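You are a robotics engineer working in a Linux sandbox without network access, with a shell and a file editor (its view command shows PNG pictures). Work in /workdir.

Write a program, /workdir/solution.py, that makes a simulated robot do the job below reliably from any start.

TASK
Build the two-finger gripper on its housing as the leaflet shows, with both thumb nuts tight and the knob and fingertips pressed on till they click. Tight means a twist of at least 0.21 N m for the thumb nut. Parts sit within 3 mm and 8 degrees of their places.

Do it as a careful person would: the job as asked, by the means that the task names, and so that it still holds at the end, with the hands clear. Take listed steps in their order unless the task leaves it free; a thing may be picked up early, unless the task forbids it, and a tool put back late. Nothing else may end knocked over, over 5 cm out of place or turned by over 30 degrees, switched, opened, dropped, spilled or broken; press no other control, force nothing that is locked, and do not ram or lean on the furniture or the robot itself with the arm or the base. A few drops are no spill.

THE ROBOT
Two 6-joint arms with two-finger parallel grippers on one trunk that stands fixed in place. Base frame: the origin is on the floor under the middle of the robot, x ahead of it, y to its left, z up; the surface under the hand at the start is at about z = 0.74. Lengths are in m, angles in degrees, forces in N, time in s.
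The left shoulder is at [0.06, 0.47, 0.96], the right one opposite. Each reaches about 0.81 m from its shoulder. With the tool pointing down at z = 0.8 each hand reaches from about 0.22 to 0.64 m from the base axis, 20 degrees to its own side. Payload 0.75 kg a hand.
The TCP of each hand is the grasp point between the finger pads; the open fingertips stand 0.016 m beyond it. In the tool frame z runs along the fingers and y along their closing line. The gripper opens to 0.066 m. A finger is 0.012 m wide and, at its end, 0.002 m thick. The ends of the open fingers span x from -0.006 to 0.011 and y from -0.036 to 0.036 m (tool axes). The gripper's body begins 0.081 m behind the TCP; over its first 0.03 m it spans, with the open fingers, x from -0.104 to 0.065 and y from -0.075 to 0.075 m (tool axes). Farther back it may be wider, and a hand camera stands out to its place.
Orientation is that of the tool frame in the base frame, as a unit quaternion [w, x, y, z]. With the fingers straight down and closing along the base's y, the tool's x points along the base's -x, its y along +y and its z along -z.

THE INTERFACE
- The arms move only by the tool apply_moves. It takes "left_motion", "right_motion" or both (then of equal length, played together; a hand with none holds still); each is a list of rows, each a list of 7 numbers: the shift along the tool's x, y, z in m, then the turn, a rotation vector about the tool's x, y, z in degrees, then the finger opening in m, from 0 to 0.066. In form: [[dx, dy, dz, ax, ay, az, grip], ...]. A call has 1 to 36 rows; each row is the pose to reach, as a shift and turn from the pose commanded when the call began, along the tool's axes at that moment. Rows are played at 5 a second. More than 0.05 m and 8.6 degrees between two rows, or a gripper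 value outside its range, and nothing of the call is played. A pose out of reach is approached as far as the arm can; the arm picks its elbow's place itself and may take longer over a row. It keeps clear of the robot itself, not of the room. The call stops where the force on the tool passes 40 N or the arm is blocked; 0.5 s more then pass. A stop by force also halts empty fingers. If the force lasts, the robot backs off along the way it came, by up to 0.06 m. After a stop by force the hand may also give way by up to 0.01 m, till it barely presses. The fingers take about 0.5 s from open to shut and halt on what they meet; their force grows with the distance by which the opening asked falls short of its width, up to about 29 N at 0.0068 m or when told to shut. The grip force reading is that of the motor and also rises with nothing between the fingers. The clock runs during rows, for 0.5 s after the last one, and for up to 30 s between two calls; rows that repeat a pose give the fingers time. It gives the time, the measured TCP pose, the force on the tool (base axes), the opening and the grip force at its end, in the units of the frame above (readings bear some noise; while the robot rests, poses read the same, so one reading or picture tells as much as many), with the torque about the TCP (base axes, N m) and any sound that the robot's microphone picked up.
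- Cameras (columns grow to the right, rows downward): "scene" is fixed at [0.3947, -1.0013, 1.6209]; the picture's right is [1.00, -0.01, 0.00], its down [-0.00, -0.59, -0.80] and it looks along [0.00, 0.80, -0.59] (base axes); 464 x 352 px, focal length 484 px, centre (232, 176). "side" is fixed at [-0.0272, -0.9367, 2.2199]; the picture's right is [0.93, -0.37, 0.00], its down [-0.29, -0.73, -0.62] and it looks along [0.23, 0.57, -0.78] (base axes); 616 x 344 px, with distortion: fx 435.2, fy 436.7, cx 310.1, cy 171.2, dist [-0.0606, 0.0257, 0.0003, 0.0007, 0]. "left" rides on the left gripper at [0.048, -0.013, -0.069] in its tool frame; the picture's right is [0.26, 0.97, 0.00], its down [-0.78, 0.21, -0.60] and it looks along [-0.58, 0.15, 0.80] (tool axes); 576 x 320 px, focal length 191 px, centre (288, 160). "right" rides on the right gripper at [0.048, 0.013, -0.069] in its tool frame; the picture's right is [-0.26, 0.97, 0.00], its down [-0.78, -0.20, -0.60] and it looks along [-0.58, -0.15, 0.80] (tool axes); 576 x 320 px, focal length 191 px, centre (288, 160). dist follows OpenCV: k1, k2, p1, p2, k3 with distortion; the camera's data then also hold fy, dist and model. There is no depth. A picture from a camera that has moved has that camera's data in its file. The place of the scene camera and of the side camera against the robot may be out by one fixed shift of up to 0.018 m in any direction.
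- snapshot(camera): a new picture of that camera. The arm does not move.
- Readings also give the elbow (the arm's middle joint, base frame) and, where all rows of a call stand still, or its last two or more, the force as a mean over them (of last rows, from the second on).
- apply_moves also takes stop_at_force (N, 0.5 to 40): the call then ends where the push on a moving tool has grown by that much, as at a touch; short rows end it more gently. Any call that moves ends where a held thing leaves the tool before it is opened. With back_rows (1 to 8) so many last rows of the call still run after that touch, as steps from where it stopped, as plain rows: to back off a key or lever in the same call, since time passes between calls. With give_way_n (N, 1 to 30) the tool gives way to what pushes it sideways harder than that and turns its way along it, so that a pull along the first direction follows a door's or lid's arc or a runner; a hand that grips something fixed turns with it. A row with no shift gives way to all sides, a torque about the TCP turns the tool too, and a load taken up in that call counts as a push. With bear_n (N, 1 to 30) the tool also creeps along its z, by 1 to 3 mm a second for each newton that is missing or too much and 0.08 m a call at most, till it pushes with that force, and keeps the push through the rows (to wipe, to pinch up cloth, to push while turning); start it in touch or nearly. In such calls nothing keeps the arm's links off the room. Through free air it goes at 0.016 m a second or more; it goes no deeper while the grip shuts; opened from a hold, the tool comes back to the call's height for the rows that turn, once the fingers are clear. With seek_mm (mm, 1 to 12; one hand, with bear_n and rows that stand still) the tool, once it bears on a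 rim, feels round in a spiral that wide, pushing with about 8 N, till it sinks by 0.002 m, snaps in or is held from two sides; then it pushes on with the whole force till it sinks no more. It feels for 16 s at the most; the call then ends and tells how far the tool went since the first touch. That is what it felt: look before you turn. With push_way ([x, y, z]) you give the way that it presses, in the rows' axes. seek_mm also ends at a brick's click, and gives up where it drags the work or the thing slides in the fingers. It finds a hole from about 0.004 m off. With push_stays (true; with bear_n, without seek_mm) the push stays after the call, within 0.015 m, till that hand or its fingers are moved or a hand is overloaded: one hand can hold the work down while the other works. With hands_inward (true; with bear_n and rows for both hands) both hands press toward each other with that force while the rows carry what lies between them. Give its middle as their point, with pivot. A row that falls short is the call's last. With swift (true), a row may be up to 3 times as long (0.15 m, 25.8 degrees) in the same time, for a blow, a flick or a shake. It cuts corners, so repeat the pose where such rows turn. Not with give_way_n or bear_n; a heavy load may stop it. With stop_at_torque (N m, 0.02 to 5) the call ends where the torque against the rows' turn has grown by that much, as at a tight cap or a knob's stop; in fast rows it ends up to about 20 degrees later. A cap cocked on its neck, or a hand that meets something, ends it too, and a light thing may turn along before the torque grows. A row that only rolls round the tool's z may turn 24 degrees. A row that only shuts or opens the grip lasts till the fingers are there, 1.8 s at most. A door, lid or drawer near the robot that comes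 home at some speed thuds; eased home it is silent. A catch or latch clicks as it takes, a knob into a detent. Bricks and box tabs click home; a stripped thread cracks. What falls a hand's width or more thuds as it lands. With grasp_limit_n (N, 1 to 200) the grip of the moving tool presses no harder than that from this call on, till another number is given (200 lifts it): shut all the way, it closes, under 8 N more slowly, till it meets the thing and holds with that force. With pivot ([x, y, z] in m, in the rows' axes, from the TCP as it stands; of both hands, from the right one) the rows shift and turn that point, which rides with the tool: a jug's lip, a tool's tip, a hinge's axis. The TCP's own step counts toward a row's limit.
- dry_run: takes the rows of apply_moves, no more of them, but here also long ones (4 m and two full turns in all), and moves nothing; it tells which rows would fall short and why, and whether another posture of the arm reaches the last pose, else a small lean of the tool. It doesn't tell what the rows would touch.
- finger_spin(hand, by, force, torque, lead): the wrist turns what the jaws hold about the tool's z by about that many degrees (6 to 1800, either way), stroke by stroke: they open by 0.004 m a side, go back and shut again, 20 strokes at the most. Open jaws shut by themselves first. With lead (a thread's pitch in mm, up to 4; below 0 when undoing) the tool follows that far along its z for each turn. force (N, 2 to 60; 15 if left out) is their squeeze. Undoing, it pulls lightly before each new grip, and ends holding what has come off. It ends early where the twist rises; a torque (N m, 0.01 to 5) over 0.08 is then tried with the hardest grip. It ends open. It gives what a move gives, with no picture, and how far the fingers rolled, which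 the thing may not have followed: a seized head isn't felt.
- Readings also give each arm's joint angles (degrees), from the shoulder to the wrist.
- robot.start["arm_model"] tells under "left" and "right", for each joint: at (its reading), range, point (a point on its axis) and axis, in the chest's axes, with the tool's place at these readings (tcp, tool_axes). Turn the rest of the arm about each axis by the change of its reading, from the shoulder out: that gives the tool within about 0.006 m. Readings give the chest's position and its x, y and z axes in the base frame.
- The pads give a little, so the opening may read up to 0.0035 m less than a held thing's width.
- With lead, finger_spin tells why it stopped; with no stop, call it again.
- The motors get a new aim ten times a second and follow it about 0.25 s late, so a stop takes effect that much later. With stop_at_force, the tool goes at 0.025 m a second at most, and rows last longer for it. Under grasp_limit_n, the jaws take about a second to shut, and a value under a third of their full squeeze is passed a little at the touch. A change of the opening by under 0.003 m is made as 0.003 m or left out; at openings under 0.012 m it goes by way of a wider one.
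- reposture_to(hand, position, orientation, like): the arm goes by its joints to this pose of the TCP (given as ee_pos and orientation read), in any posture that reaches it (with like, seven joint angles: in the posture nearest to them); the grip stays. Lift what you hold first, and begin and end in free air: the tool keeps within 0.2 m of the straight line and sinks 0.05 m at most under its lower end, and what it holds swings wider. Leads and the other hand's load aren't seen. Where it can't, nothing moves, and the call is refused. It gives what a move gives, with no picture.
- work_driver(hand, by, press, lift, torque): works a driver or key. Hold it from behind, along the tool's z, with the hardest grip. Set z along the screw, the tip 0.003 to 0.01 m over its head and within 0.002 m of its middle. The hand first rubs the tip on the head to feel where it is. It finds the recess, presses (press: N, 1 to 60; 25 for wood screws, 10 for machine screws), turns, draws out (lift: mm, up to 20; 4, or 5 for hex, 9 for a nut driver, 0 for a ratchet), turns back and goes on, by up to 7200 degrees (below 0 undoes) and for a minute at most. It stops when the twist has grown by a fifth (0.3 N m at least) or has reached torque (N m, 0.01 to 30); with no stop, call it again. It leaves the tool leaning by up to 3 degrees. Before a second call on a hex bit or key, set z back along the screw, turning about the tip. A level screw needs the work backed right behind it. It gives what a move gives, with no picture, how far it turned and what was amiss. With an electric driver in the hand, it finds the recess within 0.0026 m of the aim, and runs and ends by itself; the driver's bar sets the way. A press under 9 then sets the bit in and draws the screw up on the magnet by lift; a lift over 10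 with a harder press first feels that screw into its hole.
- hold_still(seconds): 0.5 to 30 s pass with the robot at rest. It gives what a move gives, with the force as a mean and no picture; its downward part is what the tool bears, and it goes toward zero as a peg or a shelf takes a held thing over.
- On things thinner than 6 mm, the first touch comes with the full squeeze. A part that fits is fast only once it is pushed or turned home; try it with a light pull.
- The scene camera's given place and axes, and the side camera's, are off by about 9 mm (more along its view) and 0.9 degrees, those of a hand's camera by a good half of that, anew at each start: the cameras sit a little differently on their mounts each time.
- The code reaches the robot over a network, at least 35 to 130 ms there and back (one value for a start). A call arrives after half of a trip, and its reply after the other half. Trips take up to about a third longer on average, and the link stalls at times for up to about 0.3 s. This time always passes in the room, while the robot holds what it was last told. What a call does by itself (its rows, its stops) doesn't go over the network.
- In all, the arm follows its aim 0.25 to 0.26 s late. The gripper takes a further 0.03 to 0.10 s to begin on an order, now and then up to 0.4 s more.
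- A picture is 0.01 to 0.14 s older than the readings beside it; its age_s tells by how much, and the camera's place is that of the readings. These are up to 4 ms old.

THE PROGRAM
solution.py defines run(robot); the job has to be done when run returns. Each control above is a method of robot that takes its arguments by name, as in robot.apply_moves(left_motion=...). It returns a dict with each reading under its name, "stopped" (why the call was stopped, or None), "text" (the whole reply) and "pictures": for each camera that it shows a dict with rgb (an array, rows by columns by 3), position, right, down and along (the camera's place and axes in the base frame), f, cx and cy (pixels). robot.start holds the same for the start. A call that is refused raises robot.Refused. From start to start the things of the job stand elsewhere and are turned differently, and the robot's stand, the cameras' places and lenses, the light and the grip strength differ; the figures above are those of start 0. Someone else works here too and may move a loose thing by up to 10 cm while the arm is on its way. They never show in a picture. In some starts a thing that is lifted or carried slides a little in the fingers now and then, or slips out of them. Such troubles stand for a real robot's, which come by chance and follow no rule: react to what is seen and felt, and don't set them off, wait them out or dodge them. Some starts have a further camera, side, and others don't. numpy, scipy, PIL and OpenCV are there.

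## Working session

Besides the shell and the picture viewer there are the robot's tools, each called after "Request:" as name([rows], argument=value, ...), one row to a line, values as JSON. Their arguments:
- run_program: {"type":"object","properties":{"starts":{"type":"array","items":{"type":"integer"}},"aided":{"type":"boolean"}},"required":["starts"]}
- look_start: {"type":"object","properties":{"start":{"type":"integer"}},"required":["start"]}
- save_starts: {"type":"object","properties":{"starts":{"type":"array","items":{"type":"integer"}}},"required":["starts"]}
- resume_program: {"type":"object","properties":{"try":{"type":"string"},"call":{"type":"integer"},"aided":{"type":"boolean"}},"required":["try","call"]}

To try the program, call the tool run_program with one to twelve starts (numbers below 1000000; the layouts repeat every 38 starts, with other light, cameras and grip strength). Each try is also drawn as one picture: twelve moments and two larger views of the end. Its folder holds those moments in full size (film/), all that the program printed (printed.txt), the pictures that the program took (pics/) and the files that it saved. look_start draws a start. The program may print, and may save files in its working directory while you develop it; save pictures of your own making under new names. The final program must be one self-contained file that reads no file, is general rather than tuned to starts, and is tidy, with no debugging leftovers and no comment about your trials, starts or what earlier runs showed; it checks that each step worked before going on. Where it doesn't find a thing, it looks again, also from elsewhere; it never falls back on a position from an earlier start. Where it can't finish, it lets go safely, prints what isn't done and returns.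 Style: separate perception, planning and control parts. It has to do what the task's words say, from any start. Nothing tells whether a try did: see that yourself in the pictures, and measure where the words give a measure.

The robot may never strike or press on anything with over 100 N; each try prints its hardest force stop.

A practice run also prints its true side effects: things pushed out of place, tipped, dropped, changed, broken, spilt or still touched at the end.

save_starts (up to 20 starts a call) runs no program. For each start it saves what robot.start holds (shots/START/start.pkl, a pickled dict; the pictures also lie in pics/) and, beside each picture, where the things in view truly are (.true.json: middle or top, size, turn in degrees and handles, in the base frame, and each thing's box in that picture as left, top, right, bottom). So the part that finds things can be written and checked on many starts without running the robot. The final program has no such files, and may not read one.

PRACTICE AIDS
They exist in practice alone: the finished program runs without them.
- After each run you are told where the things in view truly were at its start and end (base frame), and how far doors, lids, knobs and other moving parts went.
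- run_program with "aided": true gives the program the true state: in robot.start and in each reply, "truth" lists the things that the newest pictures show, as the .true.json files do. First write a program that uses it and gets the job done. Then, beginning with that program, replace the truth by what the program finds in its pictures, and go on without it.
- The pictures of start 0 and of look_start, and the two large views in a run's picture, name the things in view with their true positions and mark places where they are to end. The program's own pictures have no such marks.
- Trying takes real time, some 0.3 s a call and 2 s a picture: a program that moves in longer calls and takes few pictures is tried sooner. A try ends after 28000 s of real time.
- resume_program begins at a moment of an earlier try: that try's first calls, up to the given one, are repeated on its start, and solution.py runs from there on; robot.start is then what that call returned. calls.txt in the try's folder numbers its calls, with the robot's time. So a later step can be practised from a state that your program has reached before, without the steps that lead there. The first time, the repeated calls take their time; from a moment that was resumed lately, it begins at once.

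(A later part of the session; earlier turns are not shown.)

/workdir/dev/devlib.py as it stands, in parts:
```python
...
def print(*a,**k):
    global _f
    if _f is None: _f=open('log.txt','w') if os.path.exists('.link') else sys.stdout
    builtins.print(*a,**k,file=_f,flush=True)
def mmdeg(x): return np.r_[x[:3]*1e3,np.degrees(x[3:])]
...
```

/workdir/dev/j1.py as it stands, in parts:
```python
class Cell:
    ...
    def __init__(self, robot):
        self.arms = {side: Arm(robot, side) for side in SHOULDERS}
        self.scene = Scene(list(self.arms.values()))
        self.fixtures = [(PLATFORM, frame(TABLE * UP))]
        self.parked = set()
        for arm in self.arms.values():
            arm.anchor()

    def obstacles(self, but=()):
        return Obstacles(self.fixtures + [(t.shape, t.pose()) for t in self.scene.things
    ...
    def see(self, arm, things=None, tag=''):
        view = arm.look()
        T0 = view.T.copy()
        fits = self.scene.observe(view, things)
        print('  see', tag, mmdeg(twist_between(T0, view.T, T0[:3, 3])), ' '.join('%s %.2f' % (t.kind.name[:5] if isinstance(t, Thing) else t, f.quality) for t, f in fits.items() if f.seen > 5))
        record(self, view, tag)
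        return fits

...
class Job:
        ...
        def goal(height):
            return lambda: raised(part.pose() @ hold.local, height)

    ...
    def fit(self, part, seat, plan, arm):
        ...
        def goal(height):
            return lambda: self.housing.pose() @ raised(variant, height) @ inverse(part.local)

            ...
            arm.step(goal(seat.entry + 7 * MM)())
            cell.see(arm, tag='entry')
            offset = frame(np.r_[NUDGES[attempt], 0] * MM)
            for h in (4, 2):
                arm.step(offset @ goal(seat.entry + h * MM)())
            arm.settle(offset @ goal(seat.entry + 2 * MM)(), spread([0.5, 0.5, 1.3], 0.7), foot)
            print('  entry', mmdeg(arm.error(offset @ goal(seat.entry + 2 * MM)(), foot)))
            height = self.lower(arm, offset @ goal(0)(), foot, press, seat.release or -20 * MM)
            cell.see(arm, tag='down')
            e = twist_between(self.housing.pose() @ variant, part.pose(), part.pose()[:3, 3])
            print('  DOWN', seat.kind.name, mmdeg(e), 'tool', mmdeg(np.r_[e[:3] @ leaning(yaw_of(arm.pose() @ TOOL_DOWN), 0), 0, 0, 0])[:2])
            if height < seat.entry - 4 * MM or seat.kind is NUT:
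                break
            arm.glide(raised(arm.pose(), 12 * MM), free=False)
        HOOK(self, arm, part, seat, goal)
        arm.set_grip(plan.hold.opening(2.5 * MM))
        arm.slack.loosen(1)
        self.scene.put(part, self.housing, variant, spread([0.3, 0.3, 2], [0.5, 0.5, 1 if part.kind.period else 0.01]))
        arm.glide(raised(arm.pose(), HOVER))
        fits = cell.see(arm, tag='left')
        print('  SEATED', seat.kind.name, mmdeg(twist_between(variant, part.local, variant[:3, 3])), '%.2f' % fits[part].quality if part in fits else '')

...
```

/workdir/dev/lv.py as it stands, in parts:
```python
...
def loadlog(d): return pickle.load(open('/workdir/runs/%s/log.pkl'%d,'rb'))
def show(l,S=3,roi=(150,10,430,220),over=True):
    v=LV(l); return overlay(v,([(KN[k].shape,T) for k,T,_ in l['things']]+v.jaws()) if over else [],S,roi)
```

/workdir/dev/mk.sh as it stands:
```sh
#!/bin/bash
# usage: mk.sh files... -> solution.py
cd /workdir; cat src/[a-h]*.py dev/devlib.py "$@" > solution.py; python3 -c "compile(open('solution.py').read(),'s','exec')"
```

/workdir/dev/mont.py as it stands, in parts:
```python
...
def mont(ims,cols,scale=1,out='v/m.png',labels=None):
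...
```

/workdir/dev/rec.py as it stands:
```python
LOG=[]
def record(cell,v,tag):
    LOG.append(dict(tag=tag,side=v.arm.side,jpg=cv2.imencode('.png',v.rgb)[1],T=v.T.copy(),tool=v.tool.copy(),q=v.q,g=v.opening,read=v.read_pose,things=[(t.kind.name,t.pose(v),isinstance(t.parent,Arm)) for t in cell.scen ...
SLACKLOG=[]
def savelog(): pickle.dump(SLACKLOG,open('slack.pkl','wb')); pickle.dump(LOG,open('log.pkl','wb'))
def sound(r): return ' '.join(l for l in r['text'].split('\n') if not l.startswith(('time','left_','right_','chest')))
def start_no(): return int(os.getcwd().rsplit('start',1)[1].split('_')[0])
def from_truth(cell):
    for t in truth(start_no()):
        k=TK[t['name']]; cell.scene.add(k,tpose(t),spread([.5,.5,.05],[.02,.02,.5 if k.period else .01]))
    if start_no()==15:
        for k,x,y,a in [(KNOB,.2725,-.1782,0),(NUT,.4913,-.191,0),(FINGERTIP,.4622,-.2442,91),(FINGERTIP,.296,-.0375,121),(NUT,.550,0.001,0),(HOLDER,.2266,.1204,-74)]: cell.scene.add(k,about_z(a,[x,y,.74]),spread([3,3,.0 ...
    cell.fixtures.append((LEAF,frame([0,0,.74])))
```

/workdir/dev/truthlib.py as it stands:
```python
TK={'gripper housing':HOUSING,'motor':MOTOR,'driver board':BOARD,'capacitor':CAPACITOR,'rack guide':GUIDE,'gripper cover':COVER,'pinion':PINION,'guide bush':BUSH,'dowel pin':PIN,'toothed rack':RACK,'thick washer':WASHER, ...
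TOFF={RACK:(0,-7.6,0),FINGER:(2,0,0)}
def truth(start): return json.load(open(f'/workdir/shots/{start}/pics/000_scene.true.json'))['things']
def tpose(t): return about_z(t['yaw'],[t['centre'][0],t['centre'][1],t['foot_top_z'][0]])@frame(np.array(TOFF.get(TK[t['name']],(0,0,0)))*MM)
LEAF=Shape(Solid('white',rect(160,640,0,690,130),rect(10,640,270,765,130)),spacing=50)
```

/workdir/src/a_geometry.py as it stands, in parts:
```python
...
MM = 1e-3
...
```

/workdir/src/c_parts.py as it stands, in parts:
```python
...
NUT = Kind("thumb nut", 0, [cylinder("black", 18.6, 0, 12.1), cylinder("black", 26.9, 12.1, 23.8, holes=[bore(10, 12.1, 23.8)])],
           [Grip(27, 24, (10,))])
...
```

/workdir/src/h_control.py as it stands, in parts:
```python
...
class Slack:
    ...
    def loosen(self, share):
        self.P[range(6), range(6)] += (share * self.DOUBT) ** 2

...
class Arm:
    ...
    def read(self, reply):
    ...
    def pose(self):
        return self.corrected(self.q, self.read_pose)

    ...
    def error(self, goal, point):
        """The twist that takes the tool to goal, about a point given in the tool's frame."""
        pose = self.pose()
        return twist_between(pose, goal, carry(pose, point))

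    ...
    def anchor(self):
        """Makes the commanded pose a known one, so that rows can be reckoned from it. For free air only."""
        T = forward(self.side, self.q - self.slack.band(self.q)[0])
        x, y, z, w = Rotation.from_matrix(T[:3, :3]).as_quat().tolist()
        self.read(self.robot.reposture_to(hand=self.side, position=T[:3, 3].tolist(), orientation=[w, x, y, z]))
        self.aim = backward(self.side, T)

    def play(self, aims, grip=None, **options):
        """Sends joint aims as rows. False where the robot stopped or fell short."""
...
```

```bash
cd /workdir && cat src/g_planning.py src/g_planning2.py
```

```text
# ======================================================================================
# Planning: room for the hand
# ======================================================================================

REACH = 0.592
BODY_MARGIN = 7 * MM


def hand_points(opening):
    """Points on the hand in the tool's frame, and the margin that each needs."""
    jaw = JAW_POINTS + [0, opening / 2, 0]
    points = np.vstack([jaw, jaw * [1, -1, 1], BODY_POINTS])
    return points, np.r_[np.tile(np.clip(-0.06 * jaw[:, 2], 0, 1), 2), np.full(len(BODY_POINTS), BODY_MARGIN)]


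class Obstacles:
    """The table and the solids that stand on it, for telling how near the hand comes to them."""

    def __init__(self, bodies):
        self.bodies, self.solids = bodies, []
        for shape, T in bodies:
            for solid in shape.solids:
                if solid.radius > 7.5 * MM:
                    corners, normals = carry(T, solid.corners), solid.normals @ T[:3, :3].T
                    self.solids.append((corners.min(0), corners.max(0), normals, solid.offsets + normals @ T[:3, 3]))

    def level_distance(self, places):
        """How far places on the table lie from the box round the nearest body."""
        distance = np.full(len(places), np.inf)
        for shape, T in self.bodies:
            box = cv2.boxPoints(cv2.minAreaRect(carry(T, shape.corners)[:, :2].astype(np.float32)))
            sides = unit(box[[1, 3]] - box[0])
            beyond = np.abs((places - box.mean(0)) @ sides.T) - np.linalg.norm(box[[1, 3]] - box[0], axis=1) / 2
            distance = np.minimum(distance, np.linalg.norm(np.maximum(beyond, 0), axis=1))
        return distance

    def clearance(self, poses, points, margins=0.0, enough=0.02):
        """The least gap, up to enough, that points on the tool leave in any of the tool's poses."""
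        poses = np.reshape(poses, (-1, 4, 4))
        X = (points @ poses[:, :3, :3].transpose(0, 2, 1) + poses[:, None, :3, 3]).reshape(-1, 3)
        margins = np.tile(margins * np.ones(len(points)), len(poses))
        gap, slack = min(enough, (X[:, 2] - margins).min() - TABLE), enough + margins.max()
        order = np.argsort(X[:, 2])
        X, margins = X[order], margins[order]
        low, high = X.min(0), X.max(0)
        for first, last, normals, offsets in self.solids:
            if (first - slack > high).any() or (last + slack < low).any():
                continue
            below = X[:np.searchsorted(X[:, 2], last[2] + slack)]
            near = np.flatnonzero(((below > first - slack) & (below < last + slack)).all(1))
            if len(near):
                gap = min(gap, ((X[near] @ normals.T - offsets).max(1) - margins[near]).min())
        return gap


def reachable(side, T, spare=0.0):
    q = backward(side, T)
    return (wrist_distance(side, T) < REACH - spare) & ((q > JOINT_LOW) & (q < JOINT_HIGH)).all(-1)


def drawn_in(side, T, height, pull):
    """T lifted to at least that height and drawn toward the shoulder by pull, or more where reach demands it."""
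    T = raised(T, max(height - T[2, 3], 0))
    wrist = T[:3, 3] - HAND_LENGTH * T[:3, 2] - SHOULDERS[side]
    out = np.hypot(*wrist[:2])
    wanted = max(min(out - pull, np.sqrt(max((REACH - 0.01) ** 2 - wrist[2] ** 2, 0))), min(out, 0.22))
    return frame(np.r_[wrist[:2] * (wanted / out - 1), 0]) @ T


def joint_steps(side, start, end, fast):
    """Postures evenly between two, each step short enough for one row."""
    poses = forward(side, np.linspace(start, end, 13))
    shift = np.linalg.norm(np.diff(poses[:, :3, 3], axis=0), axis=1).max() * 12
    angle = np.degrees(np.arccos(np.clip(((poses[1:, :3, :3] * poses[:-1, :3, :3]).sum((1, 2)) - 1) / 2, -1, 1))).max() * 12
    count = int(max(shift / 0.04, angle / (18 if fast else 7))) + 1
    return list(np.linspace(start, end, count + 1)[1:])


def plan_route(side, start, goal, obstacles, points, margins):
    """Postures from one tool pose to another, over whatever stands between. None if there is no way."""
    ends = backward(side, np.array([start, goal]))
    need = min(12 * MM, obstacles.clearance([start, goal], points, margins) - 2 * MM)
    for height, pull in ((0, 0), (0.87, 0), (0.91, 0), (0.95, 0), (0.95, 0.06), (1.0, 0.06), (1.0, 0.14), (1.06, 0.2)):
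        stops = [ends[0]] + [backward(side, drawn_in(side, T, height, pull)) for T in (start, goal) if height] + [ends[1]]
        legs = [joint_steps(side, a, b, False) if np.abs(a - b).max() > 0.2 else [] for a, b in zip(stops, stops[1:])]
        across = legs[len(legs) // 2][1:-1]
        if not any(legs):
            return [ends[1]]
        if obstacles.clearance(forward(side, sum(legs, [])), points, margins) >= need and (
                not across or obstacles.clearance(forward(side, across), points, margins) >= 18 * MM):
            return [q for a, b in zip(stops, stops[1:]) if np.abs(a - b).max() > 0.2 for q in joint_steps(side, a, b, True)]
    return None


# ======================================================================================
# Planning: how to hold a part
# ======================================================================================

LEANS = (0, 8, -8, 15, -15, 22, -22, 29, -29, 36, -36)
PAD = np.array([3.7, 0.0, 11.0]) * MM
HOVER = 30 * MM


class Hold:
    """A tool pose in a part's frame, the fingers closing across one of its grips."""

    def __init__(self, grip, heading, lean, depth):
        self.grip, self.lean, self.width = grip, lean, grip.width * MM
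        R = leaning(heading, lean)
        drop = (JAW_TIP * MM - PAD[2]) * np.cos(np.radians(lean)) + 4.8 * MM * abs(np.sin(np.radians(lean)))
        self.local = frame(np.array([grip.x, grip.y, grip.top - depth]) * MM + drop * UP - R @ PAD, R)
        self.cost = grip.cost + (lean / 12) ** 2 + 0.3 * (lean < 0) + 0.4 * (grip.depths[0] - depth)

    def opening(self, gap):
        return min(self.width + 2 * gap, FULL_OPENING)


def holds_of(kind):
    return [Hold(grip, heading, lean, depth) for grip in kind.grips for depth in grip.depths for lean in LEANS
            for heading in (grip.headings if kind.period > 180 else grip.headings[:1])]


def alike(kind, T):
    """The poses that can't be told from T."""
    step = kind.period or 15
    return np.array([T @ about_z(a) for a in np.arange(0, 359, step)])


def posture_cost(side, tools, rise):
    """How awkward tool poses are, with room to rise above them; infinite where they can't be reached."""
    cost = np.zeros(len(tools))
    for T in (tools, raised(tools, rise)):
        q = backward(side, T)
        limit = np.minimum(q - JOINT_LOW, JOINT_HIGH - q)[:, [0, 1, 3, 4, 5]].min(1)
        spare = REACH - wrist_distance(side, T)
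        now = 3 * np.clip(1 - spare / 0.04, 0, 1) ** 2 + 3 * np.clip(1 - limit / 20, 0, 1) ** 2 + (q[:, 3] / 60) ** 2 + (q[:, 5] / 150) ** 2
        cost = np.maximum(cost, np.where((spare > 0) & (limit > 3) & (q[:, 2] < JOINT_HIGH[2] - 5), now, np.inf))
    return cost


def best_stance(side, hold, poses, obstacles, gap, rise, bound=np.inf):
    """Of a part's alike poses, the one at which a hold is best taken or let go, and its cost."""
    tools = poses @ hold.local
    costs = posture_cost(side, tools, rise)
    points, margins = hand_points(hold.opening(gap))
    best = bound, None
    for k in np.argsort(costs):
        if costs[k] >= best[0]:
            break
        room = obstacles.clearance([raised(tools[k], h) for h in (0, 0.012, 0.03)], points, margins, 5 * MM)
        cost = costs[k] + 0.25 * (5 - room / MM) ** 2
        if room > 0.7 * MM and cost < best[0]:
            best = cost, poses[k]
    return best if best[1] is not None else (np.inf, None)


class Transfer:
    """One arm taking a part with one hold from one pose to another."""

    def __init__(self, cost, side, hold, start, goal):
        self.cost, self.side, self.hold, self.start, self.goal = cost, side, hold, start, goal


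def plan_transfer(kind, starts, goals, rise, obstacles, bound=np.inf):
    """The best single transfer from any of the starts to any of the goals, or None."""
    best = None
    for hold in sorted(holds_of(kind), key=lambda h: h.cost):
        for side in SHOULDERS:
            if min(posture_cost(side, P @ hold.local, h).min() for P, h in ((goals, rise),)) + hold.cost >= bound:
                continue
            take, start = best_stance(side, hold, starts, obstacles, 6 * MM, HOVER, bound - hold.cost)
            if start is not None:
                put, goal = best_stance(side, hold, goals, obstacles, 2.5 * MM, rise, bound - hold.cost - take)
                if goal is not None:
                    bound = hold.cost + take + put
                    best = Transfer(bound, side, hold, start, goal)
    return best


def free_spots(kind, obstacles):
    """Places on the table, roomiest first, where a part can stand and be turned any way."""
    reach = np.linalg.norm(kind.shape.corners[:, :2], axis=1).max()
    grid = np.array([(x, y, TABLE) for x in np.arange(0.24, 0.56, 0.02) for y in np.arange(-0.42, 0.43, 0.02)])
    room = obstacles.level_distance(grid[:, :2]) - reach
    return grid[room > 12 * MM], room[room > 12 * MM]


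def plan_staging(kind, starts, spots, goals, rise, obstacles):
    """Two transfers by way of a spot on the table: their cost and both of them, or None."""
    places, room = spots
    holds = holds_of(kind)
    step = kind.period or 360
    yaws = np.array([about_z(a) for a in np.arange(0, 359, 15)])

    def best_holds(poses, gap, height):
        found = []
        for side in SHOULDERS:
            options, bound = [], np.inf
            for hold in sorted(holds, key=lambda h: h.cost):
                cost, pose = best_stance(side, hold, poses, obstacles, gap, height, bound - hold.cost)
                if pose is not None:
                    options.append((cost + 2 * hold.cost, side, hold, pose))
                    bound = min(bound, cost + hold.cost + 4)
            found += sorted(options, key=lambda o: o[0])[:4]
        return found

    def spot_costs(side, hold):
        poses = np.tile(yaws, (len(places), 1, 1, 1))
        poses[..., :3, 3] = places[:, None]
        costs = posture_cost(side, (poses @ hold.local).reshape(-1, 4, 4), HOVER).reshape(len(places), -1)
        turns = max(int(round(step / 15)), 1) if kind.period > 90 else 1
        return np.tile(costs.reshape(len(places), -1, turns).min(1), len(yaws) // turns)

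    takes, puts = best_holds(starts, 6 * MM, HOVER), best_holds(goals, 2.5 * MM, rise)
    crowding = 4 * np.clip(1 - room / 0.05, 0, 1)[:, None] ** 2
    tables = {id(o): spot_costs(o[1], o[2]) for o in takes + puts}
    options = []
    for take in takes:
        for put in puts:
            total = take[0] + put[0] + tables[id(take)] + tables[id(put)] + crowding
            for place in np.argsort(total.min(1))[:40:4]:
                options.append((total[place].min(), take, put, frame(places[place]) @ yaws[total[place].argmin()]))
    for cost, take, put, pose in sorted([o for o in options if np.isfinite(o[0])], key=lambda o: o[0])[:60]:
        (_, down), (_, up) = (best_stance(o[1], o[2], alike(kind, pose), obstacles, 6 * MM, HOVER) for o in (take, put))
        if down is not None and up is not None:
            return cost, Transfer(take[0], take[1], take[2], take[3], down), Transfer(put[0], put[1], put[2], up, put[3])
    return None
```

```bash
cd /workdir && cat runs/019_start15/log.txt | cut -c1-260; tail -5 runs/019_start15/calls.txt | cut -c1-300
```

```text
  see cal [ 12.24 -10.57  -2.33   0.35   2.63   0.26] 0 0.85 1 0.86 housi 0.65
  see cal [ 0.71 -0.11 -0.83 -0.12 -0.3   0.05] 0 0.77 1 0.84 housi 0.71
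  see cal [-1.42  1.3   0.71  0.16  0.18  0.12] 0 0.84 1 0.86 housi 0.64
  see cal [-3.8   1.21 -3.68  1.93 -1.74 -0.63] 0 0.86 1 0.85 housi 0.69
  see cal [ 1.28  0.06  0.01 -0.03  0.2  -0.13] 0 0.86 1 0.86 housi 0.66
  see cal [ 0.53  0.13 -0.06  0.21  0.28  0.07] 0 0.86 1 0.86 housi 0.72
INSTALL driver board left lean 0 w 0.04 cost 3.1
  see hover [-1.67 -1.08  0.59 -0.1  -0.03  0.12] 0 0.86 1 0.85 drive 0.66 rack  0.72
  see near [-0.56 -0.02  0.39  0.04 -0.09  0.  ] 0 0.86 1 0.85 drive 0.68 rack  0.68
  closed 38.9 25.1 [-0.13  0.28 -0.48  0.22  0.07  0.07]
  see lifted [ 0.28 -0.14  0.04  0.02 -0.07  0.03] 0 0.86 1 0.86 drive 0.68 rack  0.70 cover 0.30
  in hand [ 0.06 -0.1   0.08  0.03  0.32 -0.17] opening 38.9
  see over [ 1.66  0.93 -1.74  0.21  0.06  0.15] 0 0.85 1 0.85 housi 0.71 drive 0.66 guide 0.75 rack 0.54 dowel 0.71 rack 0.72 washe 0.71 thumb 0.71 washe 0.80
  see entry [ 0.13 -0.03  0.15  0.02  0.06 -0.02] 0 0.86 1 0.85 housi 0.73 drive 0.65 guide 0.74 rack 0.78 dowel 0.71 rack 0.68 washe 0.73 thumb 0.71
  entry [-0.42  0.49 -0.15 -0.15 -0.    0.15]
  lower 20.1/0(0.2,-0.5)4left joints allow a turn about the tool's z of: [130.0, -210.0] 19.7/3(0.4,-0.4)10left joints allow a turn about the tool's z of: [130.0, -210.0] 19.3/5(1.0,-0.4)14left joints allow a turn about the tool's z of: [130.0, -210.0]
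  see down [ 0.18  0.08  0.04  0.02  0.04 -0.02] 0 0.86 1 0.85 housi 0.72 drive 0.60 guide 0.72 rack 0.71 dowel 0.69 rack 0.71 washe 0.72 thumb 0.81
Traceback (most recent call last):
  File "solution.py", line 1440, in run
    for seat in SEATS: job.install(seat)
                       ~~~~~~~~~~~^^^^^^
  File "solution.py", line 1387, in install
    self.fit(part, seat, plan, arm)
    ~~~~~~~~^^^^^^^^^^^^^^^^^^^^^^^
  File "solution.py", line 1347, in fit
    print('  DOWN', seat.kind.name, mmdeg(e), 'tool', mmdeg(np.r_[e[:3] @ leaning(yaw_of(arm.pose() @ TOOL_DOWN), 0), 0, 0, 0])[:2])
                                                                                         ~~~~~~~~~~~^~~~~~~~~~~
ValueError: matmul: Input operand 1 has a mismatch in its core dimension 0, with gufunc signature (n?,k),(k,m?)->(n?,m?) (size 3 is different from 4)

36 46.9 s apply_moves
37 47.7 s apply_moves
38 48.5 s apply_moves
39 49.4 s apply_moves
40 49.6 s snapshot
```

```bash
cd /workdir && cat dev/e2.py dev/lv.py dev/mont.py; sed -i "s/, 'tool', mmdeg(np.r_\[e\[:3\] @ leaning(yaw_of(arm.pose() @ TOOL_DOWN), 0), 0, 0, 0\])\[:2\])/, 'tool', (e[:3] @ arm.pose()[:3, :3])[:2] * 1e3)/" dev/j1.py; sed -i "s/if not l.startswith(('time','left_','right_','chest')))/if not l.startswith(('time','left_','right_','chest','left joints','right joints')))/" dev/rec.py; cat > /tmp/a.py <<'E'
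exec(open('dev/e2.py').read())
L=loadlog('runs/019_start15')
print([l['tag'] for l in L])
ims=[show(l,6,(200,60,380,220)) for l in L[-2:]]
mont(ims,2)
E
python3 /tmp/a.py
```

```text
import sys,glob
for f in sorted(glob.glob('/workdir/src/[a-h]*.py'))+['/workdir/dev/%s.py'%n for n in 'devlib truthlib mont lv'.split()]: exec(compile(open(f).read(),f,'exec'))
KN={k.name:k for k in globals().values() if isinstance(k,Kind)}
class LV(View):
    def __init__(s,l):
        s.l=l; s.rgb=cv2.imdecode(l['jpg'],1); s.size=np.array([576,320]); s.focal=l.get('f',191.3); s.centre=np.array([287.5,159.5]); s.opening=l['g']; s.T0=l['T']; s.M=inverse(l['T'])@l['tool']; s.set(l['T'])
        white=max(float(np.percentile(s.rgb[::4,::4].max(2),85)),40.0); s.tones=cv2.GaussianBlur((s.rgb.astype(np.float32)*(0.9/white))**0.6,(0,0),0.6)
    def set(s,T): s.T=T; s.eye=T[:3,3]; s.tool=T@s.M
def loadlog(d): return pickle.load(open('/workdir/runs/%s/log.pkl'%d,'rb'))
def show(l,S=3,roi=(150,10,430,220),over=True):
    v=LV(l); return overlay(v,([(KN[k].shape,T) for k,T,_ in l['things']]+v.jaws()) if over else [],S,roi)
import sys,pickle,numpy as np,cv2
def mont(ims,cols,scale=1,out='v/m.png',labels=None):
    h=max(i.shape[0] for i in ims); w=max(i.shape[1] for i in ims)
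    h=int(h*scale); w=int(w*scale)
    rows=(len(ims)+cols-1)//cols
    M=np.zeros((rows*h,cols*w,3),np.uint8)
    for k,im in enumerate(ims):
        im=np.ascontiguousarray(im)
        if scale!=1: im=cv2.resize(im,None,fx=scale,fy=scale,interpolation=cv2.INTER_CUBIC if scale>1 else cv2.INTER_AREA)[:h,:w].copy()
        else: im=im.copy()
        cv2.putText(im,str(labels[k] if labels else k),(3,14),0,0.5,(255,0,255),1)
        M[k//cols*h:k//cols*h+im.shape[0],k%cols*w:k%cols*w+im.shape[1]]=im
    cv2.imwrite(out,M[...,::-1])
if sys.argv[0].endswith('mont.py'):
    L=pickle.load(open(sys.argv[1]+'/log.pkl','rb'))
    idx=eval(sys.argv[2]) if len(sys.argv)>2 else range(len(L))
    mont([L[i]['pic']['rgb'] for i in idx],int(sys.argv[3]) if len(sys.argv)>3 else 3,float(sys.argv[4]) if len(sys.argv)>4 else 1,labels=[f"{i} {L[i]['tag']}" for i in idx])Traceback (most recent call last):
  File "/tmp/a.py", line 2, in <module>
    L=loadlog('runs/019_start15')
  File "/workdir/dev/lv.py", line 7, in loadlog
    def loadlog(d): return pickle.load(open('/workdir/runs/%s/log.pkl'%d,'rb'))
                                       ~~~~^^^^^^^^^^^^^^^^^^^^^^^^^^^^^^^^^^^
FileNotFoundError: [Errno 2] No such file or directory: '/workdir/runs/runs/019_start15/log.pkl'
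```

```bash
cd /workdir && cat > /tmp/a.py <<'E'
exec(open('dev/e2.py').read())
L=loadlog('019_start15')
print([l['tag'] for l in L])
ims=[show(l,4,(170,20,410,200),o) for l in L[-2:] for o in (True,False)]
mont(ims,2)
E
python3 /tmp/a.py
```

```text
['cal', 'cal', 'cal', 'cal', 'cal', 'cal', 'hover', 'near', 'lifted', 'over', 'entry', 'down']
```

View /workdir/v/m.png

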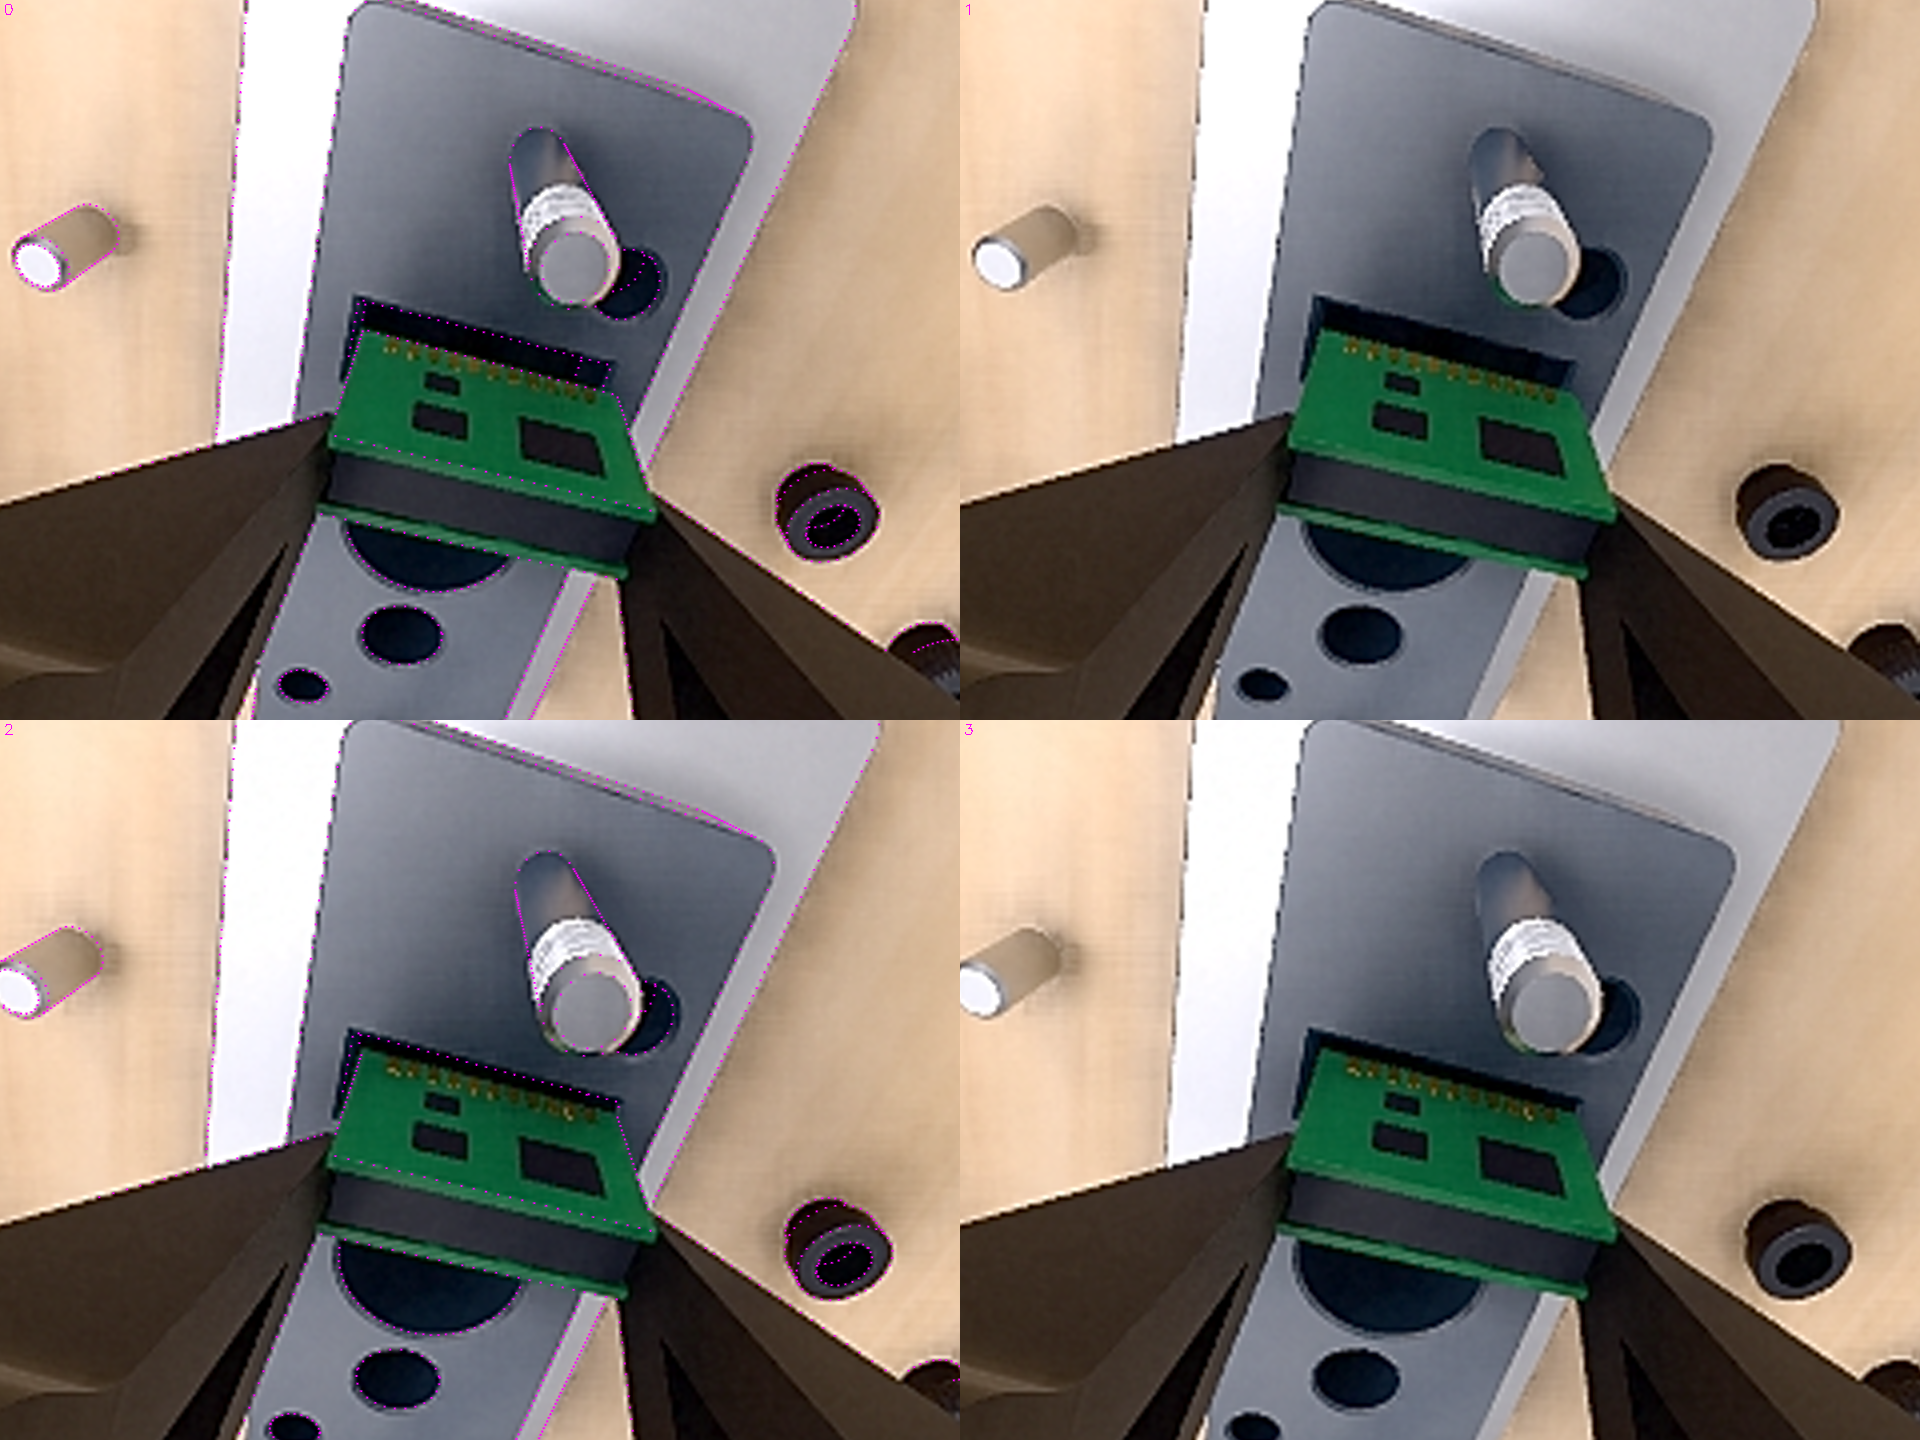

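```bash
cd /workdir && python3 - <<'E'
s=open('dev/j1.py').read()
s=s.replace("""            cell.see(arm, tag='down')
""","""            if height > seat.entry - 4 * MM and seat.kind is not NUT:
                t0 = arm.reply['time']
                arm.seek(max(press, 8), 3)
                e = arm.error(goal(0)(), foot)
                height = -e[2]
                print('  SEEK', mmdeg(e), sound(arm.reply), arm.reply['stopped'], '%.1f s' % (arm.reply['time'] - t0), arm.force)
            cell.see(arm, tag='down')
""")
s=s.replace("""        fits = cell.see(arm, tag='left')
""","""        arm.anchor()
        fits = cell.see(arm, tag='left')
""")
open('dev/j1.py','w').write(s)
s=open('src/h_control.py').read()
s+='''
    def seek(self, force, width):
        """Pushes straight down with that force and feels for the opening within width (mm)."""
        way = -self.pose()[2, :3]
        self.play([self.aim] * 2, bear_n=force, seek_mm=width, push_way=way.tolist())
        self.aim = self.q.copy()
        self.slack.loosen(1.5)
'''
open('src/h_control.py','w').write(s)
E
dev/mk.sh dev/truthlib.py dev/rec.py dev/j1.py dev/r1.py
```

```text
(no output)
```

Request:
run_program(starts=[15])

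```text
start 15: the program ran to its end; ended at 898 s after 643 calls; force stops 0; side effects: gripper finger is still touched; picture: runs/020_start15/film.png
truly, at the start (base frame, m): gripper housing middle [0.396, 0.038, 0.792], turned -90.0 degrees; motor middle [0.288, 0.251, 0.772], turned -118.0 degrees; driver board middle [0.36, 0.454, 0.756], turned -9.0 degrees; capacitor middle [0.199, 0.27, 0.756], turned -19.0 degrees; rack guide middle [0.333, 0.349, 0.755], turned -9.0 degrees; gripper cover middle [0.479, 0.238, 0.744], turned -98.0 degrees; pinion middle [0.395, 0.205, 0.76], turned 32.0 degrees; guide bush middle [0.494, 0.038, 0.748], turned 177.0 degrees; dowel pin middle [0.28, -0.113, 0.753], turned -48.0 degrees; toothed rack middle [0.251, -0.041, 0.76], turned 89.0 degrees; thick washer middle [0.233, 0.099, 0.766], turned -74.0 degrees; gripper finger middle [0.196, -0.106, 0.772], turned -82.0 degrees; dowel pin middle [0.315, 0.057, 0.753], turned 16.0 degrees; toothed rack middle [0.412, -0.12, 0.76], turned -154.0 degrees; thick washer middle [0.246, 0.055, 0.766], turned -74.0 degrees; gripper finger middle [0.561, -0.343, 0.772], turned 4.0 degrees
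truly, at the end (base frame, m): gripper housing middle [0.395, 0.037, 0.792], turned -90.0 degrees; motor middle [0.395, 0.037, 0.799], turned -137.0 degrees; driver board middle [0.395, 0.068, 0.79], turned -91.0 degrees; capacitor middle [0.395, 0.007, 0.79], turned 45.0 degrees; rack guide middle [0.395, 0.037, 0.809], turned -90.0 degrees; gripper cover middle [0.395, 0.037, 0.828], turned -91.0 degrees; pinion middle [0.395, 0.037, 0.831], turned 15.0 degrees; guide bush middle [0.395, 0.037, 0.833], turned 174.0 degrees; dowel pin middle [0.413, 0.087, 0.794], turned 118.0 degrees; toothed rack middle [0.387, 0.036, 0.831], turned 89.0 degrees; thick washer middle [0.396, 0.1, 0.834], turned 44.0 degrees; gripper finger middle [0.195, -0.108, 0.801], turned -82.0 degrees; dowel pin middle [0.377, -0.013, 0.794], turned 30.0 degrees; toothed rack middle [0.403, 0.038, 0.831], turned -91.0 degrees; thick washer middle [0.4, -0.012, 0.835], turned -167.0 degrees; gripper finger middle [0.395, 0.015, 0.868], turned -91.0 degrees
```

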